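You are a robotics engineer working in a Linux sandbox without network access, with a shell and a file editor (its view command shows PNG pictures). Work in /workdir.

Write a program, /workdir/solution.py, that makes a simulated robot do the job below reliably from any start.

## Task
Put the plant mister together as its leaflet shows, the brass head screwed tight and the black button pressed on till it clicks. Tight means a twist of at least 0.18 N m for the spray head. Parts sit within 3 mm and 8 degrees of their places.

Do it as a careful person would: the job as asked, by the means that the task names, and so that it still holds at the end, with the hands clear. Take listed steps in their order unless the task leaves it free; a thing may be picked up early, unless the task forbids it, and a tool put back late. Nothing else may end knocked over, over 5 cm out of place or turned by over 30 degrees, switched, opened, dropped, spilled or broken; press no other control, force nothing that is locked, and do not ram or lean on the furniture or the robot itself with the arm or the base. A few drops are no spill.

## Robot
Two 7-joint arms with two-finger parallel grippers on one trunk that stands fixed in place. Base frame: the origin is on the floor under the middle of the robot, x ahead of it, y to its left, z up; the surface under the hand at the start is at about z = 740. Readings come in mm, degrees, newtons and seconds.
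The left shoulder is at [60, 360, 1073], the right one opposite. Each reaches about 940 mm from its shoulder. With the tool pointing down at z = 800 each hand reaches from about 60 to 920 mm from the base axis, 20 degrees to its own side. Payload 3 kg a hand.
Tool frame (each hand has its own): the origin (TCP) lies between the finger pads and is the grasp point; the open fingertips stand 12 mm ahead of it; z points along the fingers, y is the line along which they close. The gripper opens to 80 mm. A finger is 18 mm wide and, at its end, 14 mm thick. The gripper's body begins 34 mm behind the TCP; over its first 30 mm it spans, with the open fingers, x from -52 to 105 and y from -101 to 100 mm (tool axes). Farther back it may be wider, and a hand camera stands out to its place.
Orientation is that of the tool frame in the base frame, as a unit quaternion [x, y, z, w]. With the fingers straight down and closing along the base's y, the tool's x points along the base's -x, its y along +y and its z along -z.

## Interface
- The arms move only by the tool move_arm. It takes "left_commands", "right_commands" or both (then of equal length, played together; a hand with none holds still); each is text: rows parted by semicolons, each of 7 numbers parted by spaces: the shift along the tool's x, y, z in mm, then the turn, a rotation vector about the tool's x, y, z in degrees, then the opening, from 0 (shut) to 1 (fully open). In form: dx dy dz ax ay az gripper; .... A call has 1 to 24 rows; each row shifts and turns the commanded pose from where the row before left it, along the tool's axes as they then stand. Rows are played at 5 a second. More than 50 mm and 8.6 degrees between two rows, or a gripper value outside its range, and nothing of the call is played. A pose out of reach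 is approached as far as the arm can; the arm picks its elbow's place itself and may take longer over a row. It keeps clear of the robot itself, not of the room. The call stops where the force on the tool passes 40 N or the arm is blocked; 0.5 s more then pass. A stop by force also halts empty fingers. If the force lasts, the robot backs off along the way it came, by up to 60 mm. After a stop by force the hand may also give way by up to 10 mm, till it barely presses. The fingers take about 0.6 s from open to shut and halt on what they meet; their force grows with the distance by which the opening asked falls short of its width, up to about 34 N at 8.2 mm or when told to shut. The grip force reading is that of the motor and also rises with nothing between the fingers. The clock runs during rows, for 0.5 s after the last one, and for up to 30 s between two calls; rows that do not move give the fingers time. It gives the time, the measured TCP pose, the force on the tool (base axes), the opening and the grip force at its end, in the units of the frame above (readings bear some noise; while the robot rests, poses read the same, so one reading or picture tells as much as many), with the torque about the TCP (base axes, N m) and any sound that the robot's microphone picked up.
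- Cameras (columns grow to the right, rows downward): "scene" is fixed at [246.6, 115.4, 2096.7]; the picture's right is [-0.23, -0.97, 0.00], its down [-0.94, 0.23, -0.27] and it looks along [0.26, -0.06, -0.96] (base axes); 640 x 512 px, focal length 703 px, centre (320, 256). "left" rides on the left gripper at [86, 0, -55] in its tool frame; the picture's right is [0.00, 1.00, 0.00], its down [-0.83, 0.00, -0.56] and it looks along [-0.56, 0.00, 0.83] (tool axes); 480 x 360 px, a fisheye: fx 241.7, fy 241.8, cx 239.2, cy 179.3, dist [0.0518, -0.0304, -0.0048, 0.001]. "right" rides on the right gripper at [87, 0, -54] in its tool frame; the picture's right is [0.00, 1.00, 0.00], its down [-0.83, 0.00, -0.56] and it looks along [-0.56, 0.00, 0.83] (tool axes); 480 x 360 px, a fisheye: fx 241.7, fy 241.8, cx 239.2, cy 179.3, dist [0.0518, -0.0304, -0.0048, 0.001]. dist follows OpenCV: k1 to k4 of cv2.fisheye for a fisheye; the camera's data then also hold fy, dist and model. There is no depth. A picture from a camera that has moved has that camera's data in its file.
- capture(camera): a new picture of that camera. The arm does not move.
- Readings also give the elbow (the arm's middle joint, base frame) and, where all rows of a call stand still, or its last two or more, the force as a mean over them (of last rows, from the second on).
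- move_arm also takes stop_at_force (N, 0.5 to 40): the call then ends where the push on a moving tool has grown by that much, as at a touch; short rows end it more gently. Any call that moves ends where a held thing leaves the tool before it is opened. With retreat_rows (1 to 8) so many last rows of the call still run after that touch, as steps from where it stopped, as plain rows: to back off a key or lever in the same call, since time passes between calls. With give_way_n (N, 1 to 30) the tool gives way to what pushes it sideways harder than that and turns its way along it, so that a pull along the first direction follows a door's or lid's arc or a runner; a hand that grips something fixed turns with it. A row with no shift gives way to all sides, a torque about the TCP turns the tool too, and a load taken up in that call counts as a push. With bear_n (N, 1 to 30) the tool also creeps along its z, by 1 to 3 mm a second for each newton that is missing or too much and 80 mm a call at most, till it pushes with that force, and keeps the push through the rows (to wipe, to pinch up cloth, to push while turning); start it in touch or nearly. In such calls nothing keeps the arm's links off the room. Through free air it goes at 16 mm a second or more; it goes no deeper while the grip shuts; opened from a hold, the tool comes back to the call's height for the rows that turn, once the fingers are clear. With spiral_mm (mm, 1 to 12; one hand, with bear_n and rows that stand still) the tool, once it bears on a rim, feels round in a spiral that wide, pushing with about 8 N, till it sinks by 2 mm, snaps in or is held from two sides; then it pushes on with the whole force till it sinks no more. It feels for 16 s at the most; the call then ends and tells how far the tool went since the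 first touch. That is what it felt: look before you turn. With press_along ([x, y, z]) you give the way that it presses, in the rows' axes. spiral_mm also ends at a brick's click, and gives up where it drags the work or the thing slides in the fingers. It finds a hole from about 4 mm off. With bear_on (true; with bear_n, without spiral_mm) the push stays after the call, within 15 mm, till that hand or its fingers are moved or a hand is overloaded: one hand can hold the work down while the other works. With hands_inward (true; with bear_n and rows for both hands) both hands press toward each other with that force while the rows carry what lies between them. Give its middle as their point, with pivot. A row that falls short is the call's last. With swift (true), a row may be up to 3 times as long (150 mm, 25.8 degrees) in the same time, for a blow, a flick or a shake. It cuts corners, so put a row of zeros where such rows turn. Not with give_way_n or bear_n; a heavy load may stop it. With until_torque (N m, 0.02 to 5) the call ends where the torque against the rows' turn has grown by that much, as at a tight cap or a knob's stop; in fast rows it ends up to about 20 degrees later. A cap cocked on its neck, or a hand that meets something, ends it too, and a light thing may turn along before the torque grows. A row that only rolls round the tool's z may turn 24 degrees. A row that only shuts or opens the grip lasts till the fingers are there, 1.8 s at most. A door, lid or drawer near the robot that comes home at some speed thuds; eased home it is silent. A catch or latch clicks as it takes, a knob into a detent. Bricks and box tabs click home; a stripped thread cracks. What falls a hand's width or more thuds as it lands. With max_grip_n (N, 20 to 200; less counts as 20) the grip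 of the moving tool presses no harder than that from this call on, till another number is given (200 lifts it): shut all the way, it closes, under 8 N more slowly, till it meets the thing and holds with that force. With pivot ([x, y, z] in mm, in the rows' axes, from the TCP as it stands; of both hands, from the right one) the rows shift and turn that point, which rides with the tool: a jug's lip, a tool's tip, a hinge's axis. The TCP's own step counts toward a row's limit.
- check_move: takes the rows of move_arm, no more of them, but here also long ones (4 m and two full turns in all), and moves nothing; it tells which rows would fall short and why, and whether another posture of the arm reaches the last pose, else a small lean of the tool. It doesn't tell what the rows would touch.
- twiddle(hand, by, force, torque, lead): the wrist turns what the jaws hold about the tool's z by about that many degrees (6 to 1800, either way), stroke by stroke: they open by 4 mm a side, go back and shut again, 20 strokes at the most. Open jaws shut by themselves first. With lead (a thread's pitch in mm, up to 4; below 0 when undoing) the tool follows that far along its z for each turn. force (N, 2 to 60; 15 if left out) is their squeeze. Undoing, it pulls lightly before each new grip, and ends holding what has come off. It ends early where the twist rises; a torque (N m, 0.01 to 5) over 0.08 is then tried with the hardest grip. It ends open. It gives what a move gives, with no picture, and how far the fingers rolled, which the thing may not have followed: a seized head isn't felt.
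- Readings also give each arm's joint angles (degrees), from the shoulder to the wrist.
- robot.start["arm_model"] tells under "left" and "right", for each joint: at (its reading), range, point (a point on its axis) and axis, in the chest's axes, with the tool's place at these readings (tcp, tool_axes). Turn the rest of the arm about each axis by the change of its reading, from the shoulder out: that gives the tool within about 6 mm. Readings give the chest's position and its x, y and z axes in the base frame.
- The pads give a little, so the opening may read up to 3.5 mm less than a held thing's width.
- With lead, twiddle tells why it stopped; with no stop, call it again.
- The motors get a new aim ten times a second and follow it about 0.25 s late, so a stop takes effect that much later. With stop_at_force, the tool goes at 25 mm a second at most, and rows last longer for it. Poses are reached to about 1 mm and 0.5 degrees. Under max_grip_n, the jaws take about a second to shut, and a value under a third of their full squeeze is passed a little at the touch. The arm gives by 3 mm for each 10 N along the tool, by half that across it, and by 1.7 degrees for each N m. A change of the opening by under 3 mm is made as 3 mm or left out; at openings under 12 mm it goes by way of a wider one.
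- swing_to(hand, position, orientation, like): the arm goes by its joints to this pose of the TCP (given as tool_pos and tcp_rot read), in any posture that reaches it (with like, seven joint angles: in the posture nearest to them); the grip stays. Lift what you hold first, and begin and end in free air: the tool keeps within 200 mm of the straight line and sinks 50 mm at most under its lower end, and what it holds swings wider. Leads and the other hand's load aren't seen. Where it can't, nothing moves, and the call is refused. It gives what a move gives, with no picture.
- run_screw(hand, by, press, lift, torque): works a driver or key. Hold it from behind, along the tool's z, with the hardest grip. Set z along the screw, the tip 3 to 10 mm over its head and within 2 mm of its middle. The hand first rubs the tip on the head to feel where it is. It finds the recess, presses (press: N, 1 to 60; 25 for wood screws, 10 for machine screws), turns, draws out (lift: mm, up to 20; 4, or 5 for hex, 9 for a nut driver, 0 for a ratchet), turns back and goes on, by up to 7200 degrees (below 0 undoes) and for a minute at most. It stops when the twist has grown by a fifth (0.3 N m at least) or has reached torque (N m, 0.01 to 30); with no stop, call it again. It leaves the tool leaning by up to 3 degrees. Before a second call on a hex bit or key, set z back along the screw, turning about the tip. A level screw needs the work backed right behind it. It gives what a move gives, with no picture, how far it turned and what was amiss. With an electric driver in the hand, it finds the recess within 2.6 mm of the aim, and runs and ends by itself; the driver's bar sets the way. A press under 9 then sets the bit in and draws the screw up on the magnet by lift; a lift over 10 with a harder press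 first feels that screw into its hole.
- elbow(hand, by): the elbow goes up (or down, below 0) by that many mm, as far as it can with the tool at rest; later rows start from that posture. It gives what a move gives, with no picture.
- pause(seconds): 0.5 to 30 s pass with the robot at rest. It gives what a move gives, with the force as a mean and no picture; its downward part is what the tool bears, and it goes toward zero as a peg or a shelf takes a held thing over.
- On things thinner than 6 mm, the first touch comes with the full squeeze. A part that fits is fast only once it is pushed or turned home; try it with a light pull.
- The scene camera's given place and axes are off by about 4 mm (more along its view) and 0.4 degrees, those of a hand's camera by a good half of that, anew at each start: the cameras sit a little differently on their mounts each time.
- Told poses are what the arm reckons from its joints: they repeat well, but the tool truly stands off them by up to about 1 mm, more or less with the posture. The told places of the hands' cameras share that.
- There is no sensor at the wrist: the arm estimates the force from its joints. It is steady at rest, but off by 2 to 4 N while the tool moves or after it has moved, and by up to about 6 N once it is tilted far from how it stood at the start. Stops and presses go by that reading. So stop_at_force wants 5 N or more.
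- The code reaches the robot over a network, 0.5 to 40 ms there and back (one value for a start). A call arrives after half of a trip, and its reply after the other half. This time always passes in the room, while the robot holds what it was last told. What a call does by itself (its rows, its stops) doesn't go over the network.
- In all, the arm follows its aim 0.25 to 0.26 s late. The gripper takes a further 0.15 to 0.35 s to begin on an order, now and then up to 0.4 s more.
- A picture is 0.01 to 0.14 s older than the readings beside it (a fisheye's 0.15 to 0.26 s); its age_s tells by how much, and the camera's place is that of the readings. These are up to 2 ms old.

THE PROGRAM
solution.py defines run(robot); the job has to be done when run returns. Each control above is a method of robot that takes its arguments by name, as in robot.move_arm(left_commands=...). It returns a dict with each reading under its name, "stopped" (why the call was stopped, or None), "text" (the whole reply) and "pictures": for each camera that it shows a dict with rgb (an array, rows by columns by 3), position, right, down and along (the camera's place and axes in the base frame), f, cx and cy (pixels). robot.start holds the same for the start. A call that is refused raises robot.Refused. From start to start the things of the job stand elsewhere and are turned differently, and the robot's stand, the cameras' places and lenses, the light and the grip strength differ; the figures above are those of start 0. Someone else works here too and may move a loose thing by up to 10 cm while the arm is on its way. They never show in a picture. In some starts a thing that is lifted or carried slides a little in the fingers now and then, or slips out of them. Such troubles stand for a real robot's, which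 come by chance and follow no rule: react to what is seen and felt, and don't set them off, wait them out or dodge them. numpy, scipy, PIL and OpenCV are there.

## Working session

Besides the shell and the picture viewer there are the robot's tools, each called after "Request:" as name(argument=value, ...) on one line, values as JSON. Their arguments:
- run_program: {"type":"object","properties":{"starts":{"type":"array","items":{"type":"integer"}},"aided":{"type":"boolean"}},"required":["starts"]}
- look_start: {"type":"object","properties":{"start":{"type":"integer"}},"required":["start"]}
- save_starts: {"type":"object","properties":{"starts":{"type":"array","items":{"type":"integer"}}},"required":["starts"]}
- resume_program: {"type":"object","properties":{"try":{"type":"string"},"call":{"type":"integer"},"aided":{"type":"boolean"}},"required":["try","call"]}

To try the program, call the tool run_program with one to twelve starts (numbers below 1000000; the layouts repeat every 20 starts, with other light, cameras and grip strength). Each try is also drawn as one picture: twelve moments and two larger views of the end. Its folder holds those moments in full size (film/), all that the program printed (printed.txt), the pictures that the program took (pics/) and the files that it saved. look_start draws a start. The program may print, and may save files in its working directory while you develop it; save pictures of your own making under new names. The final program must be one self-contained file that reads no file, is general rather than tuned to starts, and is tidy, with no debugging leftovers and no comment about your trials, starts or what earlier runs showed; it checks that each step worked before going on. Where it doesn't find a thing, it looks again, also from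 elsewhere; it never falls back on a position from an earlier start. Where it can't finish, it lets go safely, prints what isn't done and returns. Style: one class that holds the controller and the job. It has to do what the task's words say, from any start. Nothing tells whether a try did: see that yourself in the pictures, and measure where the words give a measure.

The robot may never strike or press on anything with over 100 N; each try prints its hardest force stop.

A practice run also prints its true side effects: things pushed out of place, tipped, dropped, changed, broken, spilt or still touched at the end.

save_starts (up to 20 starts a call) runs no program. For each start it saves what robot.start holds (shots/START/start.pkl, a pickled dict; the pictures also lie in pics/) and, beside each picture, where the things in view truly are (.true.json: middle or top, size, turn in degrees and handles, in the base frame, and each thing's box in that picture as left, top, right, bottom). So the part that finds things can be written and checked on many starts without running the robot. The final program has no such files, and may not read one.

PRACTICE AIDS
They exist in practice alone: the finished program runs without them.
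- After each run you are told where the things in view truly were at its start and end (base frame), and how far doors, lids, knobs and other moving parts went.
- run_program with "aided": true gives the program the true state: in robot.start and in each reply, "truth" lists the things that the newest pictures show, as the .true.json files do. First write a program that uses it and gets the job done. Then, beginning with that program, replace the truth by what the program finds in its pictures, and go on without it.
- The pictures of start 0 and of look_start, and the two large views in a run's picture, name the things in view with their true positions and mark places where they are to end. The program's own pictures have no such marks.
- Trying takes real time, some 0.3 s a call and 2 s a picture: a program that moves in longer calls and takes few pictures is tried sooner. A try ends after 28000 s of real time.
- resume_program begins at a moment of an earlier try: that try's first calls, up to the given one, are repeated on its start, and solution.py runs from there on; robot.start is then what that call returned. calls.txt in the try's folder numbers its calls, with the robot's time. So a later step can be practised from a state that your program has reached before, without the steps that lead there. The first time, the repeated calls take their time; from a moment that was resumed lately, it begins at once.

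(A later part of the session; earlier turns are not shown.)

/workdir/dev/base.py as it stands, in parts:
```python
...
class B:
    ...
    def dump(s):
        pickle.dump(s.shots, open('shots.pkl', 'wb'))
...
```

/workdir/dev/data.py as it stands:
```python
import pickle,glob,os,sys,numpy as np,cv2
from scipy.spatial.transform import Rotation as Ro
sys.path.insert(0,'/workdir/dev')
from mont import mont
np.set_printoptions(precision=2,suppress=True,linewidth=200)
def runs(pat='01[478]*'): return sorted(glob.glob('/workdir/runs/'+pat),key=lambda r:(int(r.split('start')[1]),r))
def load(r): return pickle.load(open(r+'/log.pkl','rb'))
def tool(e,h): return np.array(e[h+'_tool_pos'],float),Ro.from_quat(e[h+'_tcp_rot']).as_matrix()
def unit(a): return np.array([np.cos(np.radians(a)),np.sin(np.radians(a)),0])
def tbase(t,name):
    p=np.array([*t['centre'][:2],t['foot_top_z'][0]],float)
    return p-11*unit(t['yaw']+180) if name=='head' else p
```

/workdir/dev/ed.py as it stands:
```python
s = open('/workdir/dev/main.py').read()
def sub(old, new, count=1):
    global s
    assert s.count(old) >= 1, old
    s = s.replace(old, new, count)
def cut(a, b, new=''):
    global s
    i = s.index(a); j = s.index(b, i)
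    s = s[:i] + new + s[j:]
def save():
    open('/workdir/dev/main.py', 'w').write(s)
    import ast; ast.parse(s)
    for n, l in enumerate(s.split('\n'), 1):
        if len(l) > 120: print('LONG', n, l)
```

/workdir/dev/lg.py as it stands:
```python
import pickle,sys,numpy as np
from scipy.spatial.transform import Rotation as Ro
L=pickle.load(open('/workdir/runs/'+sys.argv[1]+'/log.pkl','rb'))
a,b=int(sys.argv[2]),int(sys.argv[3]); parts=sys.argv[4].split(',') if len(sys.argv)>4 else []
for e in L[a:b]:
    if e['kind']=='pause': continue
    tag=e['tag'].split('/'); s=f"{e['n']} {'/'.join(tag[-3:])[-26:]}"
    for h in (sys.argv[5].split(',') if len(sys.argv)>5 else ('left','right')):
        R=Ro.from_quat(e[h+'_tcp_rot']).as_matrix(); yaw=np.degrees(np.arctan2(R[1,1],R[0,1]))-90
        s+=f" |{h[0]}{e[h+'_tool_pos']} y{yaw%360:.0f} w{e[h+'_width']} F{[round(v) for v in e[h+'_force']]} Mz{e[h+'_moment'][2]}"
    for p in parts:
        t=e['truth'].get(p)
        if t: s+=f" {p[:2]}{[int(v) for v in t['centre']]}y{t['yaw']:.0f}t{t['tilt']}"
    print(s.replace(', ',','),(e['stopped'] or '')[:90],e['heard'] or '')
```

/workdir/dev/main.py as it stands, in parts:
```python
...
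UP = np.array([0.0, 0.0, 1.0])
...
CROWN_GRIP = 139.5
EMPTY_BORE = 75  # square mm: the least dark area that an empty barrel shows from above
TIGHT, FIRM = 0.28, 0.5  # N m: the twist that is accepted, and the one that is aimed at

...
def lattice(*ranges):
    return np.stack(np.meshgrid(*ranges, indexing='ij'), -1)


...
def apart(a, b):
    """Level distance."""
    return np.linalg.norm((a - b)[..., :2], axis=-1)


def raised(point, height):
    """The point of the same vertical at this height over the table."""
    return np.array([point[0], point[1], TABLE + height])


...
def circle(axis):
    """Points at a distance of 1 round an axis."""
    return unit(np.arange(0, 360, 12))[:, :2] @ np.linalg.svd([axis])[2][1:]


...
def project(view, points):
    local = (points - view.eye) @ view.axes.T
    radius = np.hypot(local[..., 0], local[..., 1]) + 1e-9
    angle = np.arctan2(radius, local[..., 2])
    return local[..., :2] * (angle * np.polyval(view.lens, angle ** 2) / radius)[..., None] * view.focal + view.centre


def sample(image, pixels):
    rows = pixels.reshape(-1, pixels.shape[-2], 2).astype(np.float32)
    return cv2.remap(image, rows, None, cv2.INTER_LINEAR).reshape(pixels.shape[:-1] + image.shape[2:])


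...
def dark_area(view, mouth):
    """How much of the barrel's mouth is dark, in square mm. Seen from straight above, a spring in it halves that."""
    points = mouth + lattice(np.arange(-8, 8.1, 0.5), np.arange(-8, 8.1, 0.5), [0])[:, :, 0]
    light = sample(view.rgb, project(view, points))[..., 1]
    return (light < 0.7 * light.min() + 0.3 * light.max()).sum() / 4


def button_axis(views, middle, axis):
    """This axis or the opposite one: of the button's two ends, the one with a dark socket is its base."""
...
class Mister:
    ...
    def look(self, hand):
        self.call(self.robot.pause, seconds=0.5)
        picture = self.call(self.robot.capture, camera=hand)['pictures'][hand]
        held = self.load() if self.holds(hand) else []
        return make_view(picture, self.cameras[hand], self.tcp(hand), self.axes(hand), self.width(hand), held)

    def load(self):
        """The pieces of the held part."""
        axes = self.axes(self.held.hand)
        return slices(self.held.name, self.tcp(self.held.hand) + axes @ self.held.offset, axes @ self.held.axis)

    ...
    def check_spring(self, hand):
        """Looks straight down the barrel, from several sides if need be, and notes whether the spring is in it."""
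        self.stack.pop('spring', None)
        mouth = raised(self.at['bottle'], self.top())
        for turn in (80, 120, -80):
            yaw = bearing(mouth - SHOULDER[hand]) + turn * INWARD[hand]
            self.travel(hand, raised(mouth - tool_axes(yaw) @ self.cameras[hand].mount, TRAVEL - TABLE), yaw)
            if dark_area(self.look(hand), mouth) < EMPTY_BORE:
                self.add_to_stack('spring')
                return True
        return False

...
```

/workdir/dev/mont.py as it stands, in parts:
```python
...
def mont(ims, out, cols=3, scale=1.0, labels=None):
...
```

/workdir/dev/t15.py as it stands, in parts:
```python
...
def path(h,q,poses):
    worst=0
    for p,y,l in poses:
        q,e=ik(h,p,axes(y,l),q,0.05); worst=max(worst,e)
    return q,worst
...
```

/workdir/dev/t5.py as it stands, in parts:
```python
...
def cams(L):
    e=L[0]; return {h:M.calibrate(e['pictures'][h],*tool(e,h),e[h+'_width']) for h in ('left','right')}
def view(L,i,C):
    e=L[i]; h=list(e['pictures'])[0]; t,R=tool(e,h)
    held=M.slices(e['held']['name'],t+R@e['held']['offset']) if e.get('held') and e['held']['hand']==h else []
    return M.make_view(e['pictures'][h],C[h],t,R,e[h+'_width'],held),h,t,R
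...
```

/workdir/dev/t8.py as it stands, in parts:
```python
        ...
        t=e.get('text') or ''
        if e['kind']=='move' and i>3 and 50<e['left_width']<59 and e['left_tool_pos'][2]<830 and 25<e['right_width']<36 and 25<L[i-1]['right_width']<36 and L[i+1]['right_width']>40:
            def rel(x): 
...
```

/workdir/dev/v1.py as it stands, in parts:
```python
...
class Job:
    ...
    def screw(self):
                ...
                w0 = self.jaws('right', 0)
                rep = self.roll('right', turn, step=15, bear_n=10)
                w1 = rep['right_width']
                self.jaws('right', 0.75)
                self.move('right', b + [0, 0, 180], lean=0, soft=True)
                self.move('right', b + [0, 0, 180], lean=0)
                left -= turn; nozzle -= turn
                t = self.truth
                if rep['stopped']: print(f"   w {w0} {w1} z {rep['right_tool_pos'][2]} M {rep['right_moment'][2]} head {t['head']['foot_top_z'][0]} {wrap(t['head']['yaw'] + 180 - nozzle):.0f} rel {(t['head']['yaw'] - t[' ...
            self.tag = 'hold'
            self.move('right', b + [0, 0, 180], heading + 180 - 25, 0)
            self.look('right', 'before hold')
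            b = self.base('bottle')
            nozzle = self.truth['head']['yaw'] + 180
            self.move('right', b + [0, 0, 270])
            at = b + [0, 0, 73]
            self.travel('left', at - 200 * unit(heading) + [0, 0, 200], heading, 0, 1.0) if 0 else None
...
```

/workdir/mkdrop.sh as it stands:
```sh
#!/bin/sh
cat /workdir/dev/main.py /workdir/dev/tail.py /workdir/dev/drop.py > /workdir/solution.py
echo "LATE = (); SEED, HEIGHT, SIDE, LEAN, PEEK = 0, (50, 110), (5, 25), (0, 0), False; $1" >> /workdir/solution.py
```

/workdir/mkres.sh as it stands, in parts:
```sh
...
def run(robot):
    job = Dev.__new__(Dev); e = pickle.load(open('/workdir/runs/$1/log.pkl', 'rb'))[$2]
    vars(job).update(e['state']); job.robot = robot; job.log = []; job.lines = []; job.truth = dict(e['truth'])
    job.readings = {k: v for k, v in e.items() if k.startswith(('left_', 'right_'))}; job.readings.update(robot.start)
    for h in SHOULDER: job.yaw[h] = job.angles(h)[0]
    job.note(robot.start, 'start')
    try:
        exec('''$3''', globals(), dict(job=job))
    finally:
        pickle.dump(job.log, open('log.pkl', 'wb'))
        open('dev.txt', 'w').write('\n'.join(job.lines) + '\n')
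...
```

```bash
cd /workdir; cat runs/043_start8/dev.txt | tail -30; echo; cat runs/043_start15/dev.txt | tail -30; sed -n 1,200p dev/tail.py
```

```text
15 survey None {'bottle': 1, 'barrel': 0, 'spring': 1, 'plunger': 1, 'head': 1, 'button': 1} nozzle 1.0
26 pick left barrel w 18.3 inhand err [-0.6 -0.5 -0. ]
30 aim barrel err [0.1 0.2] inhand err [ 0.2 -1.9 -0.2]
34 lowered barrel calls 4 stops 0
39 sits barrel True 0.68 1.1 true 10.0 0
51 pick left spring w 10.8 inhand err [-0.9 -0.3 -0. ]
73 sits barrel True 0.68 2.1 true 10.0 0
73 find spring 4 True tilt 90 b -25 true 90 err [ 0.2  0.8 -0. ] at [731. 207. 788.]
73 survey None {'bottle': 1, 'spring': 15, 'plunger': 1, 'head': 1, 'button': 1} nozzle 1.0
90 find spring 3 True tilt 90 b -26 true 90 err [ 0.2 -0.4 -0. ] at [731. 207. 788.]
90 grip left spring yaw 64 lean 0 upright None release 0 w 30 room 21
96 pick left spring w 31.2 inhand err [ 0.2 14.6 -8. ]
118 find spring 3 True tilt 90 b -160 true 90 err [ 0.9 -2.3 -0. ] at [580. 260. 746.]
118 grip left spring yaw 20 lean 0.0 upright 90 release None w 12 room 30
124 pick left spring w 10.5 inhand err [-14.5  -1.   -5.9]
128 aim spring err [ 1.  -0.4] inhand err [-13.9  -0.6  -6.3]
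131 lowered spring calls 3 stops 0
145 area spring False [79.75, 88.25, 78.0]
162 sits barrel True 0.69 0.7 true 10.0 0

14 survey None {'bottle': 2, 'barrel': 1, 'spring': 0, 'plunger': 1, 'head': 1, 'button': 2} nozzle -1.0
24 pick right barrel w 18.2 inhand err [ 0.3 -0.2 -1. ]
28 aim barrel err [-0.4 -0.4] inhand err [ 0.3  0.5 -0.5]
32 lowered barrel calls 4 stops 0
37 sits barrel True 0.6 1.3 true 10.0 0
48 pick right spring w 10.6 inhand err [ 0.6  0.9 -0. ]
70 sits barrel True 0.62 1.5 true 10.0 0
70 find spring 4 False tilt 0 b 0 true 90 err [435.5 -54.6 735. ] at [110. 125.  52.]
70 survey spring {'bottle': 2, 'spring': 439, 'plunger': 1, 'head': 1, 'button': 2} nozzle -1.0
80 area spring False [82.5, 86.5, 87.75]
97 sits barrel True 0.53 1.3 true 10.0 0
97 find spring 8 False tilt 0 b 0 true 90 err [435.5 -54.6 735. ] at [110. 125.  52.]
97 survey spring {'bottle': 2, 'spring': 439, 'plunger': 1, 'head': 1, 'button': 2} nozzle -1.0
107 area spring False [83.75, 86.5, 85.5]
124 sits barrel True 0.54 1.5 true 10.0 0
124 find spring 12 True tilt 0 b 0 true 90 err [ 246.3 -393.9  703. ] at [110. 125.  52.]
124 survey None {'bottle': 2, 'spring': 465, 'plunger': 1, 'head': 1, 'button': 2} nozzle -1.0
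139 find spring 3 False tilt 0 b 0 true 90 err [ 246.3 -393.9  703. ] at [110. 125.  52.]
158 sits barrel True 0.6 2.0 true 10.0 0
158 find spring 4 False tilt 0 b 0 true 90 err [ 246.3 -393.9  703. ] at [110. 125.  52.]
158 survey spring {'bottle': 2, 'spring': 465, 'plunger': 1, 'head': 1, 'button': 2} nozzle -1.0
168 area spring False [81.75, 89.0, 84.75]
182 sits barrel True 0.52 1.4 true 10.0 0
182 find spring 8 False tilt 0 b 0 true 90 err [ 246.3 -393.9  703. ] at [110. 125.  52.]
182 survey spring {'bottle': 2, 'spring': 465, 'plunger': 1, 'head': 1, 'button': 2} nozzle -1.0
187 END {'bottle': (np.float64(0.0), np.float64(0.0), 0), 'barrel': (np.float64(1.4), np.float64(10.0), 0), 'spring': (np.float64(596.6), np.float64(-696.0), 90), 'plunger': (np.float64(127.2), np.float64(22.0), 0), 'head': (np.float64(104.7), np.float64(0.0), 0), 'button': (np.float64(246.0), np.float64(0.0), 0)}


import pickle, traceback, copy
NAMES = dict(bottle='mister bottle', barrel='pump barrel', spring='pump spring', plunger='pump plunger', head='spray head', button='thumb button', holder='pump parts holder')
np.set_printoptions(precision=1, suppress=True, linewidth=200)

EMPTY_PEEK = False; AREAS = []; _dark = dark_area
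def dark_area(view, mouth):
    AREAS.append(float(_dark(view, mouth))); return AREAS[-1]

_axis = button_axis; SOCKETS = []
def button_axis(views, middle, axis):
    for view in views:
        f = (view.eye - middle) @ axis / np.linalg.norm(view.eye - middle); end = middle + np.sign(f) * 7.5 * axis
        a, b = (np.median(sample(view.colour, project(view, end + r * circle(axis)))[..., 1]) for r in (2, 8.5)); SOCKETS.append(f'{f:.2f}:{a - b:.2f}')
    return _axis(views, middle, axis)

class Dev(Mister):
    def __init__(self, robot):
        self.log = []; self.truth = {}; self.lines = []
        super().__init__(robot)
        self.note(robot.start, 'start')
    def note(self, rep, kind):
        tr = {k: t for t in rep.get('truth') or [] for k, v in NAMES.items() if t['name'] == v}
        self.truth.update(tr)
        tag = '/'.join(f.name for f in traceback.extract_stack() if f.filename.endswith('solution.py') and f.name not in ('run', 'note', 'call', 'attempt', 'assemble', 'play', '<module>'))
        self.log.append(dict(n=len(self.log), kind=kind, tag=tag, truth=tr, stopped=rep.get('stopped'), heard=rep.get('heard'), text=rep.get('text'), pictures=rep.get('pictures'),
                             state={k: copy.copy(v) for k, v in vars(self).items() if k not in ('robot', 'log', 'truth', 'lines', 'readings')},
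                             held=self.held and dict(vars(self.held)), stack=dict(self.stack), at=dict(self.at), nozzle=self.nozzle, turned=self.turned,
                             **{k: v for k, v in self.readings.items() if k.startswith(('left_', 'right_', 'time'))}))
    def call(self, control, **a):
        rep = super().call(control, **a)
        self.note(rep, 'capture' if 'camera' in a else 'pause' if 'seconds' in a else 'swing' if 'like' in a else 'move')
        return rep
    def say(self, *a): self.lines.append(f'{len(self.log) - 1} ' + ' '.join(str(v) for v in a))
    def true(self, name):
        t = self.truth[name]; p = np.array([*t['centre'][:2], t['foot_top_z'][0]], float)
        return p - 11 * unit(t['yaw'] + 180) if name == 'head' else p
    def identify(self, views):
        m = super().identify(views)
        if self.truth: self.say('survey', m, {k: round(float(apart(v, self.true(k)))) for k, v in self.at.items() if k in self.truth}, 'nozzle', wrap(self.nozzle - self.truth['head']['yaw'] - 180))
        return m
    def find(self, views, name, region):
        r = super().find(views, name, region)
        if self.truth and name in self.handled:
            t = self.truth[name]; c = np.array(t['centre']) - (11 * unit(t['yaw'] + 180) if name == 'head' and t['tilt'] < 90 else 0)
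            self.say('find', name, len(views), r, 'tilt', round(tilt(self.up[name])), 'b', round(bearing(self.up[name])), 'true', t['tilt'], 'err', self.at[name] + PARTS[name].length / 2 * self.up[name] - c, 'at', c.round(), *SOCKETS); SOCKETS.clear()
        return r
    def choose_grip(self, hand, name):
        g = super().choose_grip(hand, name)
        if name in self.handled: self.say('grip', hand, name, 'yaw', round(g.yaw), 'lean', g.lean, 'upright', g.upright and round(g.upright), 'release', getattr(g, 'release', None), 'w', round(g.width), 'room', round(g.room))
        return g
    def pick(self, hand, name):
        super().pick(hand, name)
        if self.truth: self.say('pick', hand, name, 'w', self.width(hand), 'inhand err', self.held.offset - self.axes(hand).T @ (self.true(name) - self.tcp(hand)))
    def lower(self, yaw, lean):
        target = self.at['bottle']; n = len(self.log); name, hand = self.held.name, self.held.hand
        if self.truth: self.say('aim', name, 'err', (tool_axes(yaw).T @ (target - self.true('bottle')))[:2], 'inhand err', self.held.offset - self.axes(hand).T @ (self.true(name) - self.tcp(hand)))
        super().lower(yaw, lean)
        self.say('lowered', name, 'calls', len(self.log) - n, 'stops', sum(bool(e['stopped']) for e in self.log[n:]))
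    def sits(self, views, name):
        r = super().sits(views, name)
        if self.truth and name not in ('bottle', 'spring'):
            q = fit_part(views, name, raised(self.at['bottle'], self.stack.get(name, PARTS[name].seat)), (12, 12, 0), self.top(name) + 1 if name in RACKED else 0); base, score = q.base, q.score
            self.say('sits', name, r, round(score, 2), round(apart(base, self.at['bottle']), 1), 'true', self.true(name)[2] - TABLE, self.truth[name]['tilt'])
        return r
    def over_head(self, yaw):
        e = self.nozzle
        super().over_head(yaw)
        if self.truth: self.say('over', round(self.turned), 'lag', round(wrap(self.nozzle - e)), 'nozzle err', round(wrap(self.nozzle - self.truth['head']['yaw'] - 180)), 'xy', self.axes('right').T @ (self.at['bottle'] - self.true('bottle')), 'h', self.true('head')[2] - TABLE, 'rel', (self.truth['head']['yaw'] - self.truth['bottle']['yaw']) % 360)
    def hold_bottle(self, heading):
        h = super().hold_bottle(heading); self.say('hold', round(heading), 'height', round(h, 1), 'w', self.width('left')); return h
    def twist(self):
        n = len(self.log); r = super().twist()
        if self.truth:
            rel = [(e['truth']['head']['yaw'] - e['truth']['bottle']['yaw']) % 360 for e in self.log[n:] if 'head' in e['truth'] and 'bottle' in e['truth']]
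            self.say('twist', round(r, 2), 'calls', len(self.log) - n, 'head went', wrap(rel[0] - rel[-1]), 'grip', max(e['right_gripper_force'] for e in self.log[n:]), 'h', self.true('head')[2] - TABLE)
        return r
    def fit_on(self, name):
        super().fit_on(name)
        if name == 'barrel' and EMPTY_PEEK:
            hand = min(SHOULDER, key=lambda h: apart(self.tcp(h), self.at['bottle']))
            mouth = raised(self.at['bottle'], self.top()); yaw = bearing(mouth - SHOULDER[hand]) + 80 * INWARD[hand]
            self.travel(hand, raised(mouth - tool_axes(yaw) @ self.cameras[hand].mount, TRAVEL - TABLE), yaw)
            self.say('area empty', dark_area(self.look(hand), mouth))
    def check_spring(self, hand):
        AREAS.clear(); r = super().check_spring(hand); self.say('area spring', r, AREAS); return r
    def verdict(self):
        if not self.truth: return
        b = self.true('bottle')
        self.say('END', {k: (round(apart(self.true(k), b), 1), self.true(k)[2] - TABLE, self.truth[k]['tilt']) for k in PARTS})

def run(robot):
    job = Dev(robot)
    try:
        job.run()
        job.verdict()
    finally:
        pickle.dump(job.log, open('log.pkl', 'wb'))
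        open('dev.txt', 'w').write('\n'.join(job.lines) + '\n')
```

```bash
cd /workdir/dev; cat t19.py; grep -h "area" ../runs/0[34]*/dev.txt | awk '{print $2,$3,$4,$5,$6,$7}' | sort | uniq -c | sort -k3,4 | awk '{$1=$1};1' | tr '\n' ';' | cut -c1-5000; python3 lg.py 043_start8 126 146 spring left 2>&1 | cut -c1-220
```

```text
from t5 import *
import copy
def job_at(L,i):
    j=M.Mister.__new__(M.Mister); vars(j).update(copy.deepcopy({k:v for k,v in L[i]['state'].items() if k not in('first_tints',)})); return j
def views_at(L,C,i,n):
    allc=[k for k,e in enumerate(L) if e['kind']=='capture']; caps=[k for k in allc if k<=i][-n:]
    V=[view(L,k,C)[0] for k in caps]
    if n==4:
        for v,k in zip(V,allc): v.before=view(L,k,C)[0].tints
    return V
def truth_at(L,i):
    T={}
    for e in L[:i+1]: T.update(e['truth'])
    return T
if __name__=='__main__':
  ims=[]
  for r,i,n,name in (('031_start1',48,4,'barrel'),('031_start1',183,4,'spring'),('031_start2',70,4,'barrel'),('031_start8',51,4,'barrel'),('031_start8',67,3,'barrel'),('031_start5',217,4,'spring')):
    L=load('/workdir/runs/'+r); C=cams(L); V=views_at(L,C,i,n); j=job_at(L,i); c=np.array(truth_at(L,i)[name]['centre'],float); p=M.PARTS[name]
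    tb=M.chart(V); region=(M.ndimage.uniform_filter(tb.wood,31)>0.35)&(tb.leaflet<20) if n==4 else M.apart(M.GRID,c)<40
    A=M.unit(np.arange(0,360,22.5))+p.slope*M.UP
    P=M.search(V,name,region,0,(M.UP,-M.UP))+M.search(M.changes(V),name,region,0,A)
    print(r,i,name,' '.join(f"{q.score:.2f}@{M.apart(q.base+q.axis*p.length/2,c):.0f}/t{M.tilt(q.axis):.0f}" for q in sorted(P,key=lambda q:-q.score)[:7]))
    row=[cv2.resize(cv2.getRectSubPix(v.rgb,(130,130),tuple(float(x) for x in M.project(v,c[None])[0])),(170,170)) for v in V]
    ims.append(np.hstack(row))
  mont(ims,'/tmp/a.png',cols=2)
1 area empty 77.75;1 area empty 81.0;1 area empty 84.0;1 area empty 84.75;2 area empty 86.0;1 area empty 87.75;1 area empty 89.0;1 area empty 93.5;1 area empty 95.0;1 area spring False [79.75, 88.25, 78.0];1 area spring False [81.75, 89.0, 84.75];1 area spring False [82.5, 86.5, 87.75];1 area spring False [83.75, 86.5, 85.5];1 area spring True [37.5];1 area spring True [38.75];1 area spring True [39.25];1 area spring True [41.75];1 area spring True [42.25];1 area spring True [43.25];1 area spring True [44.0];1 area spring True [45.25];1 area spring True [46.25];1 area spring True [46.75];1 area spring True [47.0];1 area spring True [49.0];1 area spring True [49.5];1 area spring True [49.75];1 area spring True [50.5];1 area spring True [51.25];1 area spring True [52.5];1 area spring True [53.0];1 area spring True [53.5];1 area spring True [54.25];1 area spring True [54.5];1 area spring True [54.75];1 area spring True [55.75];1 area spring True [56.75];1 area spring True [57.0];1 area spring True [57.25];1 area spring True [57.5];1 area spring True [59.0];1 area spring True [59.5];1 area spring True [59.75];1 area spring True [60.75];1 area spring True [61.0];1 area spring True [61.25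];1 area spring True [62.5];1 area spring True [63.25];1 area spring True [65.0];1 area spring True [67.5];1 area spring True [69.75];1 area spring True [71.0];1 area spring True [74.75, 57.0];1 area spring True [77.75, 64.25];1 area spring True [90.5, 82.75, 67.5];2 area spring True [47.5];2 area spring True [48.0];2 area spring True [48.25];2 area spring True [52.25];2 area spring True [58.25];2 area spring True [59.25];2 area spring True [60.0];
126 carry/move/glide |l[664.9,56.3,934.1] y229 w10.5 F[-2,2,0] Mz0.0 sp[653,42,927]y-45t90  
128 fit_on/aim/look |l[664.7,56.3,933.9] y229 w10.5 F[-1,2,0] Mz0.02 sp[653,42,926]y-45t90  
129 lower/move/glide |l[663.5,56.6,916.0] y229 w10.5 F[3,-4,2] Mz0.6 sp[669,62,898]y-129t178  
130 lower/move/glide |l[663.0,57.6,914.7] y229 w10.5 F[4,-4,1] Mz0.62 sp[668,63,897]y-130t179  
131 lower/lower/glide |l[664.2,57.2,885.1] y229 w10.5 F[1,-3,3] Mz0.31 sp[669,63,867]y-129t178  
132 fit_on/let_go/jaws |l[664.2,57.2,885.0] y229 w30.6 F[1,-3,3] Mz0.32 sp[670,63,834]y-129t180  
133 let_go/move/glide |l[664.1,57.3,907.7] y229 w30.6 F[0,-2,0] Mz0.32 sp[670,63,834]y-129t180  
134 fit_on/move/glide |l[663.8,57.1,909.0] y229 w30.6 F[0,0,0] Mz0.01 sp[670,63,834]y-129t180  
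135 travel/move/glide |l[664.3,57.1,1008.9] y229 w30.6 F[-1,0,-1] Mz0.01 sp[670,63,834]y-129t180  
136 travel/move/glide |l[645.1,-19.0,1011.2] y254 w30.6 F[1,1,-1] Mz0.12 sp[670,63,834]y-129t180  
138 k_spring/check_spring/look |l[644.8,-19.6,1011.1] y254 w30.6 F[1,1,-1] Mz0.07 sp[670,63,834]y-129t180  
139 travel/move/glide |l[597.3,14.3,1009.9] y214 w30.6 F[1,-1,0] Mz-0.02 sp[670,63,834]y-129t180  
141 k_spring/check_spring/look |l[597.0,14.5,1009.9] y214 w30.6 F[0,-2,1] Mz-0.07 sp[670,63,834]y-129t180  
142 travel/move/glide |l[695.1,108.4,1009.9] y14 w30.6 F[-3,0,0] Mz-0.04 sp[670,63,834]y-129t180  
143 travel/move/glide |l[719.4,132.2,1009.5] y54 w30.6 F[-2,-1,-1] Mz0.03 sp[670,63,834]y-129t180  
145 k_spring/check_spring/look |l[719.3,132.1,1009.7] y54 w30.6 F[-2,-1,-1] Mz0.02 sp[670,63,834]y-129t180  
```

```bash
cd /workdir/dev; cat t5.py; cat > t35.py <<'E'
from t5 import *
import glob,os,pickle
out=[]
for r in sorted(glob.glob('/workdir/runs/0[2-9]*_start*')):
    if not os.path.exists(r+'/log.pkl'): continue
    try: L=load(r)
    except Exception as ex: print('skip',r,ex); continue
    idx=[i for i,e in enumerate(L) if e['kind']=='capture' and ('check_spring' in e['tag'] or e['tag'].endswith('fit_on/look') and 'spring' not in e['stack'] and e['stack'].get('barrel') and abs(e['left_tool_pos'][2]-1010)<3 and False or e['tag'].replace('fit_on/fit_on','').strip('/')=='fit_on/look' and max(e['left_tool_pos'][2]*(abs(e['left_tool_pos'][2]-1010)<3),e['right_tool_pos'][2]*(abs(e['right_tool_pos'][2]-1010)<3))>0 and list(e['stack'])[-1]=='barrel')]
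    if not idx: continue
    C=cams(L); T={}
    for i,e in enumerate(L):
        T.update(e['truth'])
        if i in idx and 'spring' in T:
            v=view(L,i,C)[0]; b=e['at']['bottle']; sp=np.array(T['spring']['centre'],float); tb=np.array(T['bottle']['centre'],float)
            inside=M.apart(sp,tb)<5 and abs(sp[2]-834)<6
            out.append(dict(run=os.path.basename(r),i=i,rgb=v.rgb,eye=v.eye,axes=v.axes,lens=v.lens,focal=v.focal,centre=v.centre,bottle=b,inside=bool(inside),sp=sp,tb=tb))
pickle.dump(out,open('/tmp/bores.pkl','wb')); print(len(out),sum(o['inside'] for o in out))
E
time python3 t35.py
```

```text
import sys; sys.path.insert(0,'/workdir/dev')
from data import *
import main as M
from types import SimpleNamespace
def cams(L):
    e=L[0]; return {h:M.calibrate(e['pictures'][h],*tool(e,h),e[h+'_width']) for h in ('left','right')}
def view(L,i,C):
    e=L[i]; h=list(e['pictures'])[0]; t,R=tool(e,h)
    held=M.slices(e['held']['name'],t+R@e['held']['offset']) if e.get('held') and e['held']['hand']==h else []
    return M.make_view(e['pictures'][h],C[h],t,R,e[h+'_width'],held),h,t,R
if __name__=='__main__':
  for r in sys.argv[1:]:
    L=load('/workdir/runs/'+r); C=cams(L); print(r,{h:c.mount for h,c in C.items()})
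    for i,e in enumerate(L):
        if e['kind']=='capture' and 'over_head' in e['tag']:
            v,h,t,R=view(L,i,C); tb=tbase(e['truth']['bottle'],'bottle'); th=tbase(e['truth']['head'],'head'); tp=tbase(e['truth']['plunger'],'plunger')
            st=e['stack']; out=[]
            for names,floor in ((list(st),0),(['bottle'],0),(['plunger','head'],0),(['plunger'],146),(['head'],0)):
                model=lambda b:[p for n in names for p in M.slices(n,b+st[n]*M.UP,False)]
                b,s=M.fit([v],model,e['at']['bottle'],(6,6,0),floor); out.append(f"{(R.T@(b-tb))[:2]}{s:.2f}")
            print(i,*out,'hd',(R.T@(th-tb))[:2],'pl',(R.T@(tp-tb))[:2])
82 63
real	0m13.814s
user	0m8.936s
sys	0m4.083s
```

```bash
cd /workdir/dev; cat > t36.py <<'E'
from t5 import *
import pickle
D=pickle.load(open('/tmp/bores.pkl','rb'))
def rect(o,r=14,n=112):
    v=SimpleNamespace(**o); mouth=M.raised(o['bottle'],133)
    g=np.linspace(-r,r,n); pts=mouth+M.lattice(g,g,[0])[:,:,0]
    return M.sample(v.rgb,M.project(v,pts)),M.dark_area(v,mouth)
if __name__=='__main__':
    R=[(o,)+rect(o) for o in D]
    R.sort(key=lambda t:(t[0]['inside'],-t[2]))
    ims=[]
    for o,im,a in R[:19]+R[19:19+23]:
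        im=im.copy(); cv2.putText(im,f"{'S' if o['inside'] else 'E'}{a:.0f}",(2,12),0,0.42,(255,0,0),1); cv2.putText(im,o['run'].replace('_start','s'),(2,108),0,0.35,(255,0,0),1); ims.append(im)
    mont(ims,'/tmp/a.png',cols=9)
E
python3 t36.py
```

```text
(no output)
```

View /tmp/a.png

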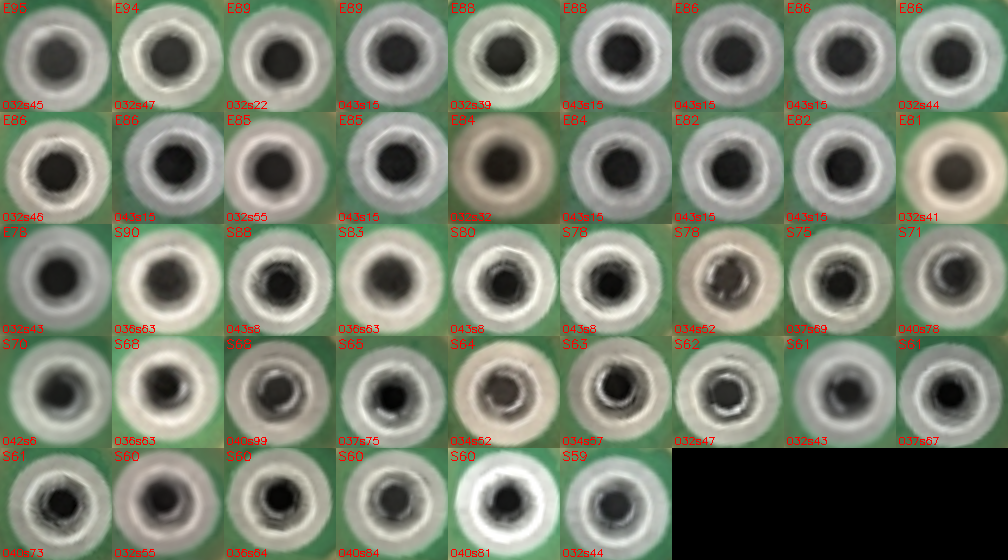

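```bash
cd /workdir/dev; cat > t37.py <<'E'
from t5 import *
import pickle
from scipy import ndimage
D=pickle.load(open('/tmp/bores.pkl','rb'))
def prof(o):
    v=SimpleNamespace(**o); mouth=M.raised(o['bottle'],133)
    g=np.arange(-9,9.1,0.25); pts=mouth+M.lattice(g,g,[0])[:,:,0]
    grey=v.rgb.mean(2).astype(np.float32)
    im=M.sample(grey,M.project(v,pts))
    sm=ndimage.gaussian_filter(im,12,mode='nearest'); c=np.unravel_index(sm.argmin(),sm.shape); cen=pts[c]
    rs=np.arange(0,11,0.5)
    P=M.sample(grey,M.project(v,cen+rs[:,None,None]*M.circle(M.UP)))
    return rs,P,im
if __name__=='__main__':
    import matplotlib; matplotlib.use('Agg'); import matplotlib.pyplot as plt
    f,ax=plt.subplots(1,2,figsize=(12,5))
    S={}
    for o in D:
        rs,P,im=prof(o); m=P.mean(1); lo=m[:5].mean(); hi=m.max(); n=(m-lo)/(hi-lo)
        ax[0].plot(rs,n,'r' if o['inside'] else 'b',lw=0.6)
        ax[1].plot(rs,(np.percentile(P,80,axis=1)-lo)/(hi-lo),'r' if o['inside'] else 'b',lw=0.6)
        st={f'a{t}':(im<lo+t*(hi-lo)).sum()/16 for t in (0.08,0.12,0.16,0.2,0.3)}
        st.update({f'r{rs[k]}':n[k] for k in (6,7,8,9)}); st.update({f'q{rs[k]}':n[k]/n[12] for k in (6,7,8,9)})
        st.update({f'd{rs[k]}':n[k]/n[11] for k in (6,7,8,9)})
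        for k,x in st.items(): S.setdefault(k,[[],[]])[o['inside']].append(x)
    for k,(e,s) in S.items(): print(k,'empty',np.round(np.sort(e)[[0,1,-2,-1]],2),'spring',np.round(np.sort(s)[[0,1,2,3,-4,-3,-2,-1]],2))
    ax[0].set_xlim(2,7); ax[0].set_ylim(0,0.7); ax[1].set_xlim(2,7); ax[1].set_ylim(0,0.7); plt.tight_layout(); plt.savefig('/tmp/a.png',dpi=80)
E
python3 t37.py
```

```text
Traceback (most recent call last):
  File "/workdir/dev/t37.py", line 15, in <module>
    import matplotlib; matplotlib.use('Agg'); import matplotlib.pyplot as plt
    ^^^^^^^^^^^^^^^^^
ModuleNotFoundError: No module named 'matplotlib'
```

```bash
cd /workdir/dev; python3 - <<'E'
s=open('t37.py').read()
s=s.replace("    import matplotlib; matplotlib.use('Agg'); import matplotlib.pyplot as plt\n    f,ax=plt.subplots(1,2,figsize=(12,5))\n","    img=np.full((500,1000,3),255,np.uint8)\n    def pl(x0,rs,n,c): cv2.polylines(img,[np.int32(np.c_[x0+(rs-2)*100,480-n*650][(rs>=2)&(rs<=6.5)])],False,c,1)\n")
s=s.replace("ax[0].plot(rs,n,'r' if o['inside'] else 'b',lw=0.6)","pl(0,rs,n,(255,0,0) if o['inside'] else (0,0,255))")
s=s.replace("ax[1].plot(rs,(np.percentile(P,80,axis=1)-lo)/(hi-lo),'r' if o['inside'] else 'b',lw=0.6)","pl(500,rs,(np.percentile(P,80,axis=1)-lo)/(hi-lo),(255,0,0) if o['inside'] else (0,0,255))")
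s=s[:s.index("    ax[0].set_xlim")]+"    cv2.imwrite('/tmp/a.png',img[...,::-1])\n"
open('t37.py','w').write(s)
E
python3 t37.py
```

```text
a0.08 empty [52.19 56.81 69.94 72.81] spring [20.25 21.25 22.25 22.31 43.06 46.19 50.88 52.81]
a0.12 empty [58.   60.81 73.56 76.94] spring [23.31 24.25 25.94 26.   45.69 50.44 59.06 63.88]
a0.16 empty [62.94 64.44 77.   80.62] spring [26.31 26.75 29.56 29.81 54.94 58.62 65.44 72.  ]
a0.2 empty [67.56 68.19 81.75 84.06] spring [29.   29.69 32.56 32.62 63.06 69.56 71.56 78.12]
a0.3 empty [77.   79.31 93.44 93.88] spring [35.44 37.19 38.38 40.94 83.94 86.5  87.56 90.  ]
r3.0 empty [-0.02 -0.02  0.    0.  ] spring [-0.    0.    0.    0.01  0.18  0.19  0.19  0.21]
r3.5 empty [-0.03 -0.02  0.    0.01] spring [0.05 0.05 0.06 0.09 0.3  0.32 0.35 0.39]
r4.0 empty [-0.02 -0.02  0.04  0.07] spring [0.07 0.09 0.17 0.18 0.45 0.5  0.5  0.54]
r4.5 empty [0.02 0.03 0.15 0.17] spring [0.11 0.15 0.21 0.23 0.6  0.61 0.62 0.67]
q3.0 empty [-0.04 -0.03  0.01  0.01] spring [-0.    0.    0.01  0.02  0.32  0.32  0.33  0.4 ]
q3.5 empty [-0.06 -0.05  0.01  0.03] spring [0.1  0.1  0.11 0.2  0.55 0.55 0.6  0.72]
q4.0 empty [-0.05 -0.05  0.07  0.13] spring [0.15 0.18 0.34 0.36 0.95 0.97 1.   1.07]
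q4.5 empty [0.04 0.06 0.25 0.32] spring [0.22 0.3  0.42 0.46 1.18 1.28 1.28 1.58]
d3.0 empty [-0.05 -0.04  0.01  0.02] spring [-0.    0.    0.01  0.02  0.33  0.33  0.35  0.38]
d3.5 empty [-0.07 -0.06  0.01  0.03] spring [0.1  0.14 0.14 0.21 0.56 0.59 0.6  0.7 ]
d4.0 empty [-0.06 -0.06  0.09  0.16] spring [0.21 0.24 0.41 0.41 0.94 0.96 0.96 0.97]
d4.5 empty [0.05 0.09 0.32 0.4 ] spring [0.31 0.41 0.56 0.62 1.16 1.17 1.26 1.41]
```

View /tmp/a.png

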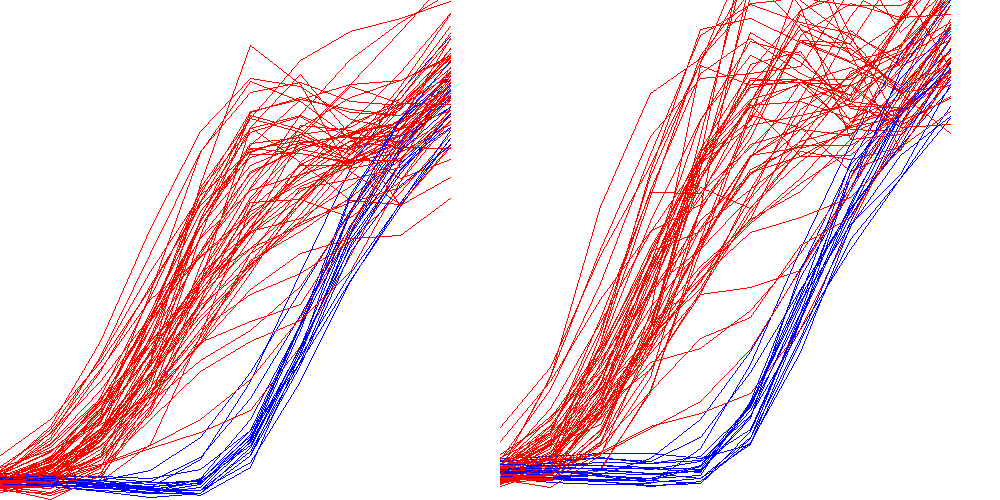

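```bash
cd /workdir/dev; python3 - <<'E'
from ed import *
cut("def dark_area(view, mouth):","def button_axis(", '''def coil_light(view, mouth):
    """Seen from straight above, an empty barrel's bore is evenly dark. Gives the light at the radius where a spring's
    coils would show, from 0 (as dark as the middle) to 1 (as light as the wall)."""
    grey = view.rgb.mean(2).astype(np.float32)
    points = mouth + lattice(np.arange(-9, 9.1, 0.25), np.arange(-9, 9.1, 0.25), [0])[:, :, 0]
    smooth = ndimage.gaussian_filter(sample(grey, project(view, points)), 12, mode='nearest')
    rings = points.reshape(-1, 3)[smooth.argmin()] + np.array([0.5, 1, 1.5, 2, 3.5, 5.5])[:, None, None] * circle(UP)
    *middle, coils, wall = sample(grey, project(view, rings)).mean(1)
    return (coils - np.mean(middle)) / max(wall - np.mean(middle), 1)


''')
sub("EMPTY_BORE = 75  # square mm: the least dark area that an empty barrel shows from above\n","")
sub("if dark_area(self.look(hand), mouth) < EMPTY_BORE:","if coil_light(self.look(hand), mouth) > 0.08:")
save()
E
grep -n "def coil_light" -B3 -A14 main.py
sed -i 's/dark_area/coil_light/g; s/AREAS.append(float(_dark(view, mouth)))/AREAS.append(round(float(_dark(view, mouth)), 3))/' tail.py
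python3 - <<'E'
s=open('/workdir/dev/tail.py').read()
s=s.replace("if self.truth and name in self.handled:\n            t = self.truth[name]","if self.truth and name in self.handled and name in self.at:\n            t = self.truth[name]")
open('/workdir/dev/tail.py','w').write(s)
E
cat > t38.py <<'E'
from t5 import *
import pickle
D=pickle.load(open('/tmp/bores.pkl','rb'))
for ins in (0,1): print(np.round(sorted(M.coil_light(SimpleNamespace(**o),M.raised(o['bottle'],133)) for o in D if o['inside']==ins),2))
E
python3 t38.py
```

```text
372-    return (unit(np.arange(0, 360, 22.5)) + slope * UP) / np.hypot(1, slope)
373-
374-
375:def coil_light(view, mouth):
376-    """Seen from straight above, an empty barrel's bore is evenly dark. Gives the light at the radius where a spring's
377-    coils would show, from 0 (as dark as the middle) to 1 (as light as the wall)."""
378-    grey = view.rgb.mean(2).astype(np.float32)
379-    points = mouth + lattice(np.arange(-9, 9.1, 0.25), np.arange(-9, 9.1, 0.25), [0])[:, :, 0]
380-    smooth = ndimage.gaussian_filter(sample(grey, project(view, points)), 12, mode='nearest')
381-    rings = points.reshape(-1, 3)[smooth.argmin()] + np.array([0.5, 1, 1.5, 2, 3.5, 5.5])[:, None, None] * circle(UP)
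382-    *middle, coils, wall = sample(grey, project(view, rings)).mean(1)
383-    return (coils - np.mean(middle)) / max(wall - np.mean(middle), 1)
384-
385-
386-def button_axis(views, middle, axis):
387-    """This axis or the opposite one: of the button's two ends, the one with a dark socket is its base."""
388-    facing = np.array([(view.eye - middle) @ axis / np.linalg.norm(view.eye - middle) for view in views])
389-    sign = np.sign(facing[abs(facing).argmax()])
[-0.07 -0.05 -0.05 -0.05 -0.05 -0.04 -0.04 -0.04 -0.04 -0.04 -0.04 -0.03 -0.03 -0.02 -0.02 -0.02 -0.01  0.01  0.03]
[0.1  0.14 0.15 0.21 0.22 0.25 0.25 0.26 0.26 0.27 0.27 0.29 0.29 0.29 0.29 0.29 0.3  0.31 0.31 0.31 0.31 0.32 0.32 0.32 0.34 0.35 0.35 0.35 0.36 0.36 0.36 0.36 0.36 0.36 0.37 0.38 0.38 0.39 0.4
 0.4  0.41 0.41 0.41 0.42 0.43 0.44 0.44 0.46 0.48 0.49 0.5  0.51 0.51 0.51 0.51 0.51 0.53 0.53 0.55 0.57 0.59 0.6  0.7 ]
```

```bash
cd /workdir/dev; python3 lg.py 043_start15 156 187 spring right 2>&1 | cut -c1-170; python3 - <<'E'
from t5 import *
L=load('/workdir/runs/043_start15')
for i in range(180,188): print(i,L[i]['tag'],L[i]['right_joint angles'],(L[i]['text'] or '')[:260].replace('\n',' | '))
E
```

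```text
156 travel/move/glide |r[559.8,-19.0,1039.6] y350 w79.8 F[-3,1,-1] Mz-0.08 sp[110,125,52]y151t90  
158 survey/look |r[560.1,-20.4,1039.3] y350 w79.8 F[-2,1,-1] Mz-0.09 sp[110,125,52]y151t90  
159 travel/move/glide |r[665.4,61.5,1010.8] y109 w79.8 F[-2,1,1] Mz-0.03 sp[110,125,52]y151t90  
161 k_spring/check_spring/look |r[665.3,61.2,1010.8] y109 w79.8 F[-2,0,1] Mz-0.01 sp[110,125,52]y151t90  
162 travel/move/glide |r[618.8,26.3,1009.7] y148 w79.8 F[-2,0,1] Mz-0.06 sp[110,125,52]y151t90  
164 k_spring/check_spring/look |r[618.8,26.3,1009.5] y148 w79.8 F[-2,-1,2] Mz-0.07 sp[110,125,52]y151t90  
165 travel/move/glide |r[717.7,-65.2,1009.4] y348 w79.8 F[-1,-1,0] Mz-0.19 sp[110,125,52]y151t90  
166 travel/move/glide |r[741.6,-88.4,1008.7] y308 w79.8 F[-2,0,1] Mz-0.12 sp[110,125,52]y151t90  
168 k_spring/check_spring/look |r[741.5,-88.4,1008.8] y309 w79.8 F[-2,0,1] Mz-0.12 sp[110,125,52]y151t90  
169 travel/move/glide |r[379.3,-478.7,1049.9] y0 w79.8 F[-2,0,1] Mz-0.06 sp[110,125,52]y151t90  
170 travel/move/glide |r[378.9,-478.6,1050.2] y360 w79.8 F[-2,1,1] Mz-0.11 sp[110,125,52]y151t90  
172 survey/look |r[379.1,-479.0,1049.9] y360 w79.8 F[-2,1,1] Mz-0.11 sp[110,125,52]y151t90  
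173 travel/move/glide |r[379.1,-479.0,1049.9] y360 w79.8 F[-3,1,1] Mz-0.09 sp[110,125,52]y151t90  
175 survey/look |r[379.1,-479.3,1049.8] y360 w79.8 F[-3,1,2] Mz-0.09 sp[110,125,52]y151t90  
176 travel/move/glide |r[379.1,-479.1,1049.8] y360 w79.8 F[-1,1,1] Mz-0.15 sp[110,125,52]y151t90  
177 travel/move/glide |r[660.8,-260.8,1040.6] y10 w79.8 F[-1,-1,1] Mz-0.09 sp[110,125,52]y151t90  
179 survey/look |r[660.9,-261.1,1040.1] y10 w79.8 F[-1,0,1] Mz-0.08 sp[110,125,52]y151t90  
180 travel/move/glide |r[480.7,-19.7,1038.7] y350 w79.8 F[-2,-2,0] Mz-0.05 sp[110,125,52]y151t90  
182 survey/look |r[480.4,-19.6,1038.9] y350 w79.8 F[-2,-2,0] Mz-0.09 sp[110,125,52]y151t90  
183 travel/move/glide |r[606.1,34.9,1018.6] y71 w79.8 F[-2,1,1] Mz-0.15 sp[110,125,52]y151t90  
184 travel/move/glide |r[607.3,34.5,1018.7] y71 w79.8 F[-3,1,3] Mz-0.1 sp[110,125,52]y151t90  
185 clear_hands/jaws |r[607.3,34.5,1018.8] y71 w79.8 F[-3,1,3] Mz-0.1 sp[110,125,52]y151t90  
186 travel/move/glide |r[379.6,-478.7,1049.5] y360 w79.8 F[-1,2,-1] Mz-0.06 sp[110,125,52]y151t90  
180 survey/travel/move/glide [143.8, -16.9, -102.5, 116.8, -9.7, 66.1, 56.5] time: 324.9 | left_tool_pos: [379.7, 479.2, 1048.8] | left_tcp_rot: [0.0, 1.0, 0.0, -0.002] | left_force: [-0.7, 0.9, 1.1] | left_moment: [-0.08, -0.1, -0.03] | left_width: 80.2 | left_gripper_force: 0.1 | left_joint angles: [25.4, -48.4, -42.3, 154.3, -32.5, 69.2, 7.2] | lef
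181 survey/look [143.7, -17.0, -102.4, 116.8, -9.7, 66.0, 56.2] time: 325.9 | left_tool_pos: [379.6, 479.3, 1048.8] | left_tcp_rot: [0.0, 1.0, 0.0, -0.002] | left_force: [-0.2, 0.3, 1.0] | left_mean force: [-0.08, 0.25, 1.05] | left_moment: [-0.01, -0.04, -0.01] | left_width: 80.2 | left_gripper_force: 0.0 | left_joint angles: [25.4, -48.
182 survey/look [143.7, -17.0, -102.4, 116.8, -9.7, 66.0, 56.2] taken
183 survey/check_spring/check_spring/travel/move/glide [163.5, -68.8, -89.9, 84.7, -69.2, 95.1, -2.2] time: 346.7 | left_tool_pos: [379.8, 479.3, 1048.7] | left_tcp_rot: [0.0, 1.0, 0.0, -0.002] | left_force: [-0.4, 0.1, 0.4] | left_moment: [0.04, -0.06, -0.07] | left_width: 80.2 | left_gripper_force: 0.1 | left_joint angles: [25.4, -48.4, -42.3, 154.3, -32.5, 69.2, 7.2] | lef
184 survey/check_spring/check_spring/travel/move/glide [163.7, -67.4, -91.3, 84.5, -67.7, 94.1, -3.2] time: 347.4 | left_tool_pos: [379.5, 479.4, 1048.8] | left_tcp_rot: [0.0, 1.0, 0.0, -0.002] | left_force: [-0.4, -0.2, -0.8] | left_moment: [0.08, -0.05, -0.07] | left_width: 80.2 | left_gripper_force: 0.1 | left_joint angles: [25.4, -48.4, -42.3, 154.3, -32.5, 69.2, 7.2] | l
185 clear_hands/jaws [163.6, -67.4, -91.3, 84.6, -67.7, 94.1, -3.2] time: 348.1 | left_tool_pos: [379.6, 479.3, 1048.8] | left_tcp_rot: [0.0, 1.0, 0.0, -0.002] | left_force: [-0.3, 0.1, -0.7] | left_mean force: [-0.45, 0.02, -0.69] | left_moment: [0.05, -0.07, -0.07] | left_width: 80.2 | left_gripper_force: 0.0 | left_joint angles: [25.4, -48
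186 clear_hands/park/travel/move/glide [56.4, -82.7, -58.3, 150.0, -58.6, 98.7, 31.1] time: 352.4 | left_tool_pos: [379.5, 479.1, 1049.0] | left_tcp_rot: [-0.001, 1.0, 0.0, -0.002] | left_force: [-0.3, 0.6, 0.1] | left_moment: [0.03, -0.01, -0.04] | left_width: 80.2 | left_gripper_force: 0.1 | left_joint angles: [25.4, -48.5, -42.2, 154.3, -32.5, 69.2, 7.2] | 
187 clear_hands/jaws [56.3, -82.8, -58.3, 150.1, -58.6, 98.7, 31.1] time: 353.8 | left_tool_pos: [378.8, 479.7, 1049.0] | left_tcp_rot: [0.0, 1.0, 0.0, -0.001] | left_force: [0.6, -0.3, 0.0] | left_mean force: [-0.06, 0.48, 0.24] | left_moment: [0.1, 0.07, -0.04] | left_width: 80.2 | left_gripper_force: 0.1 | left_joint angles: [25.2, -48.6, 
```

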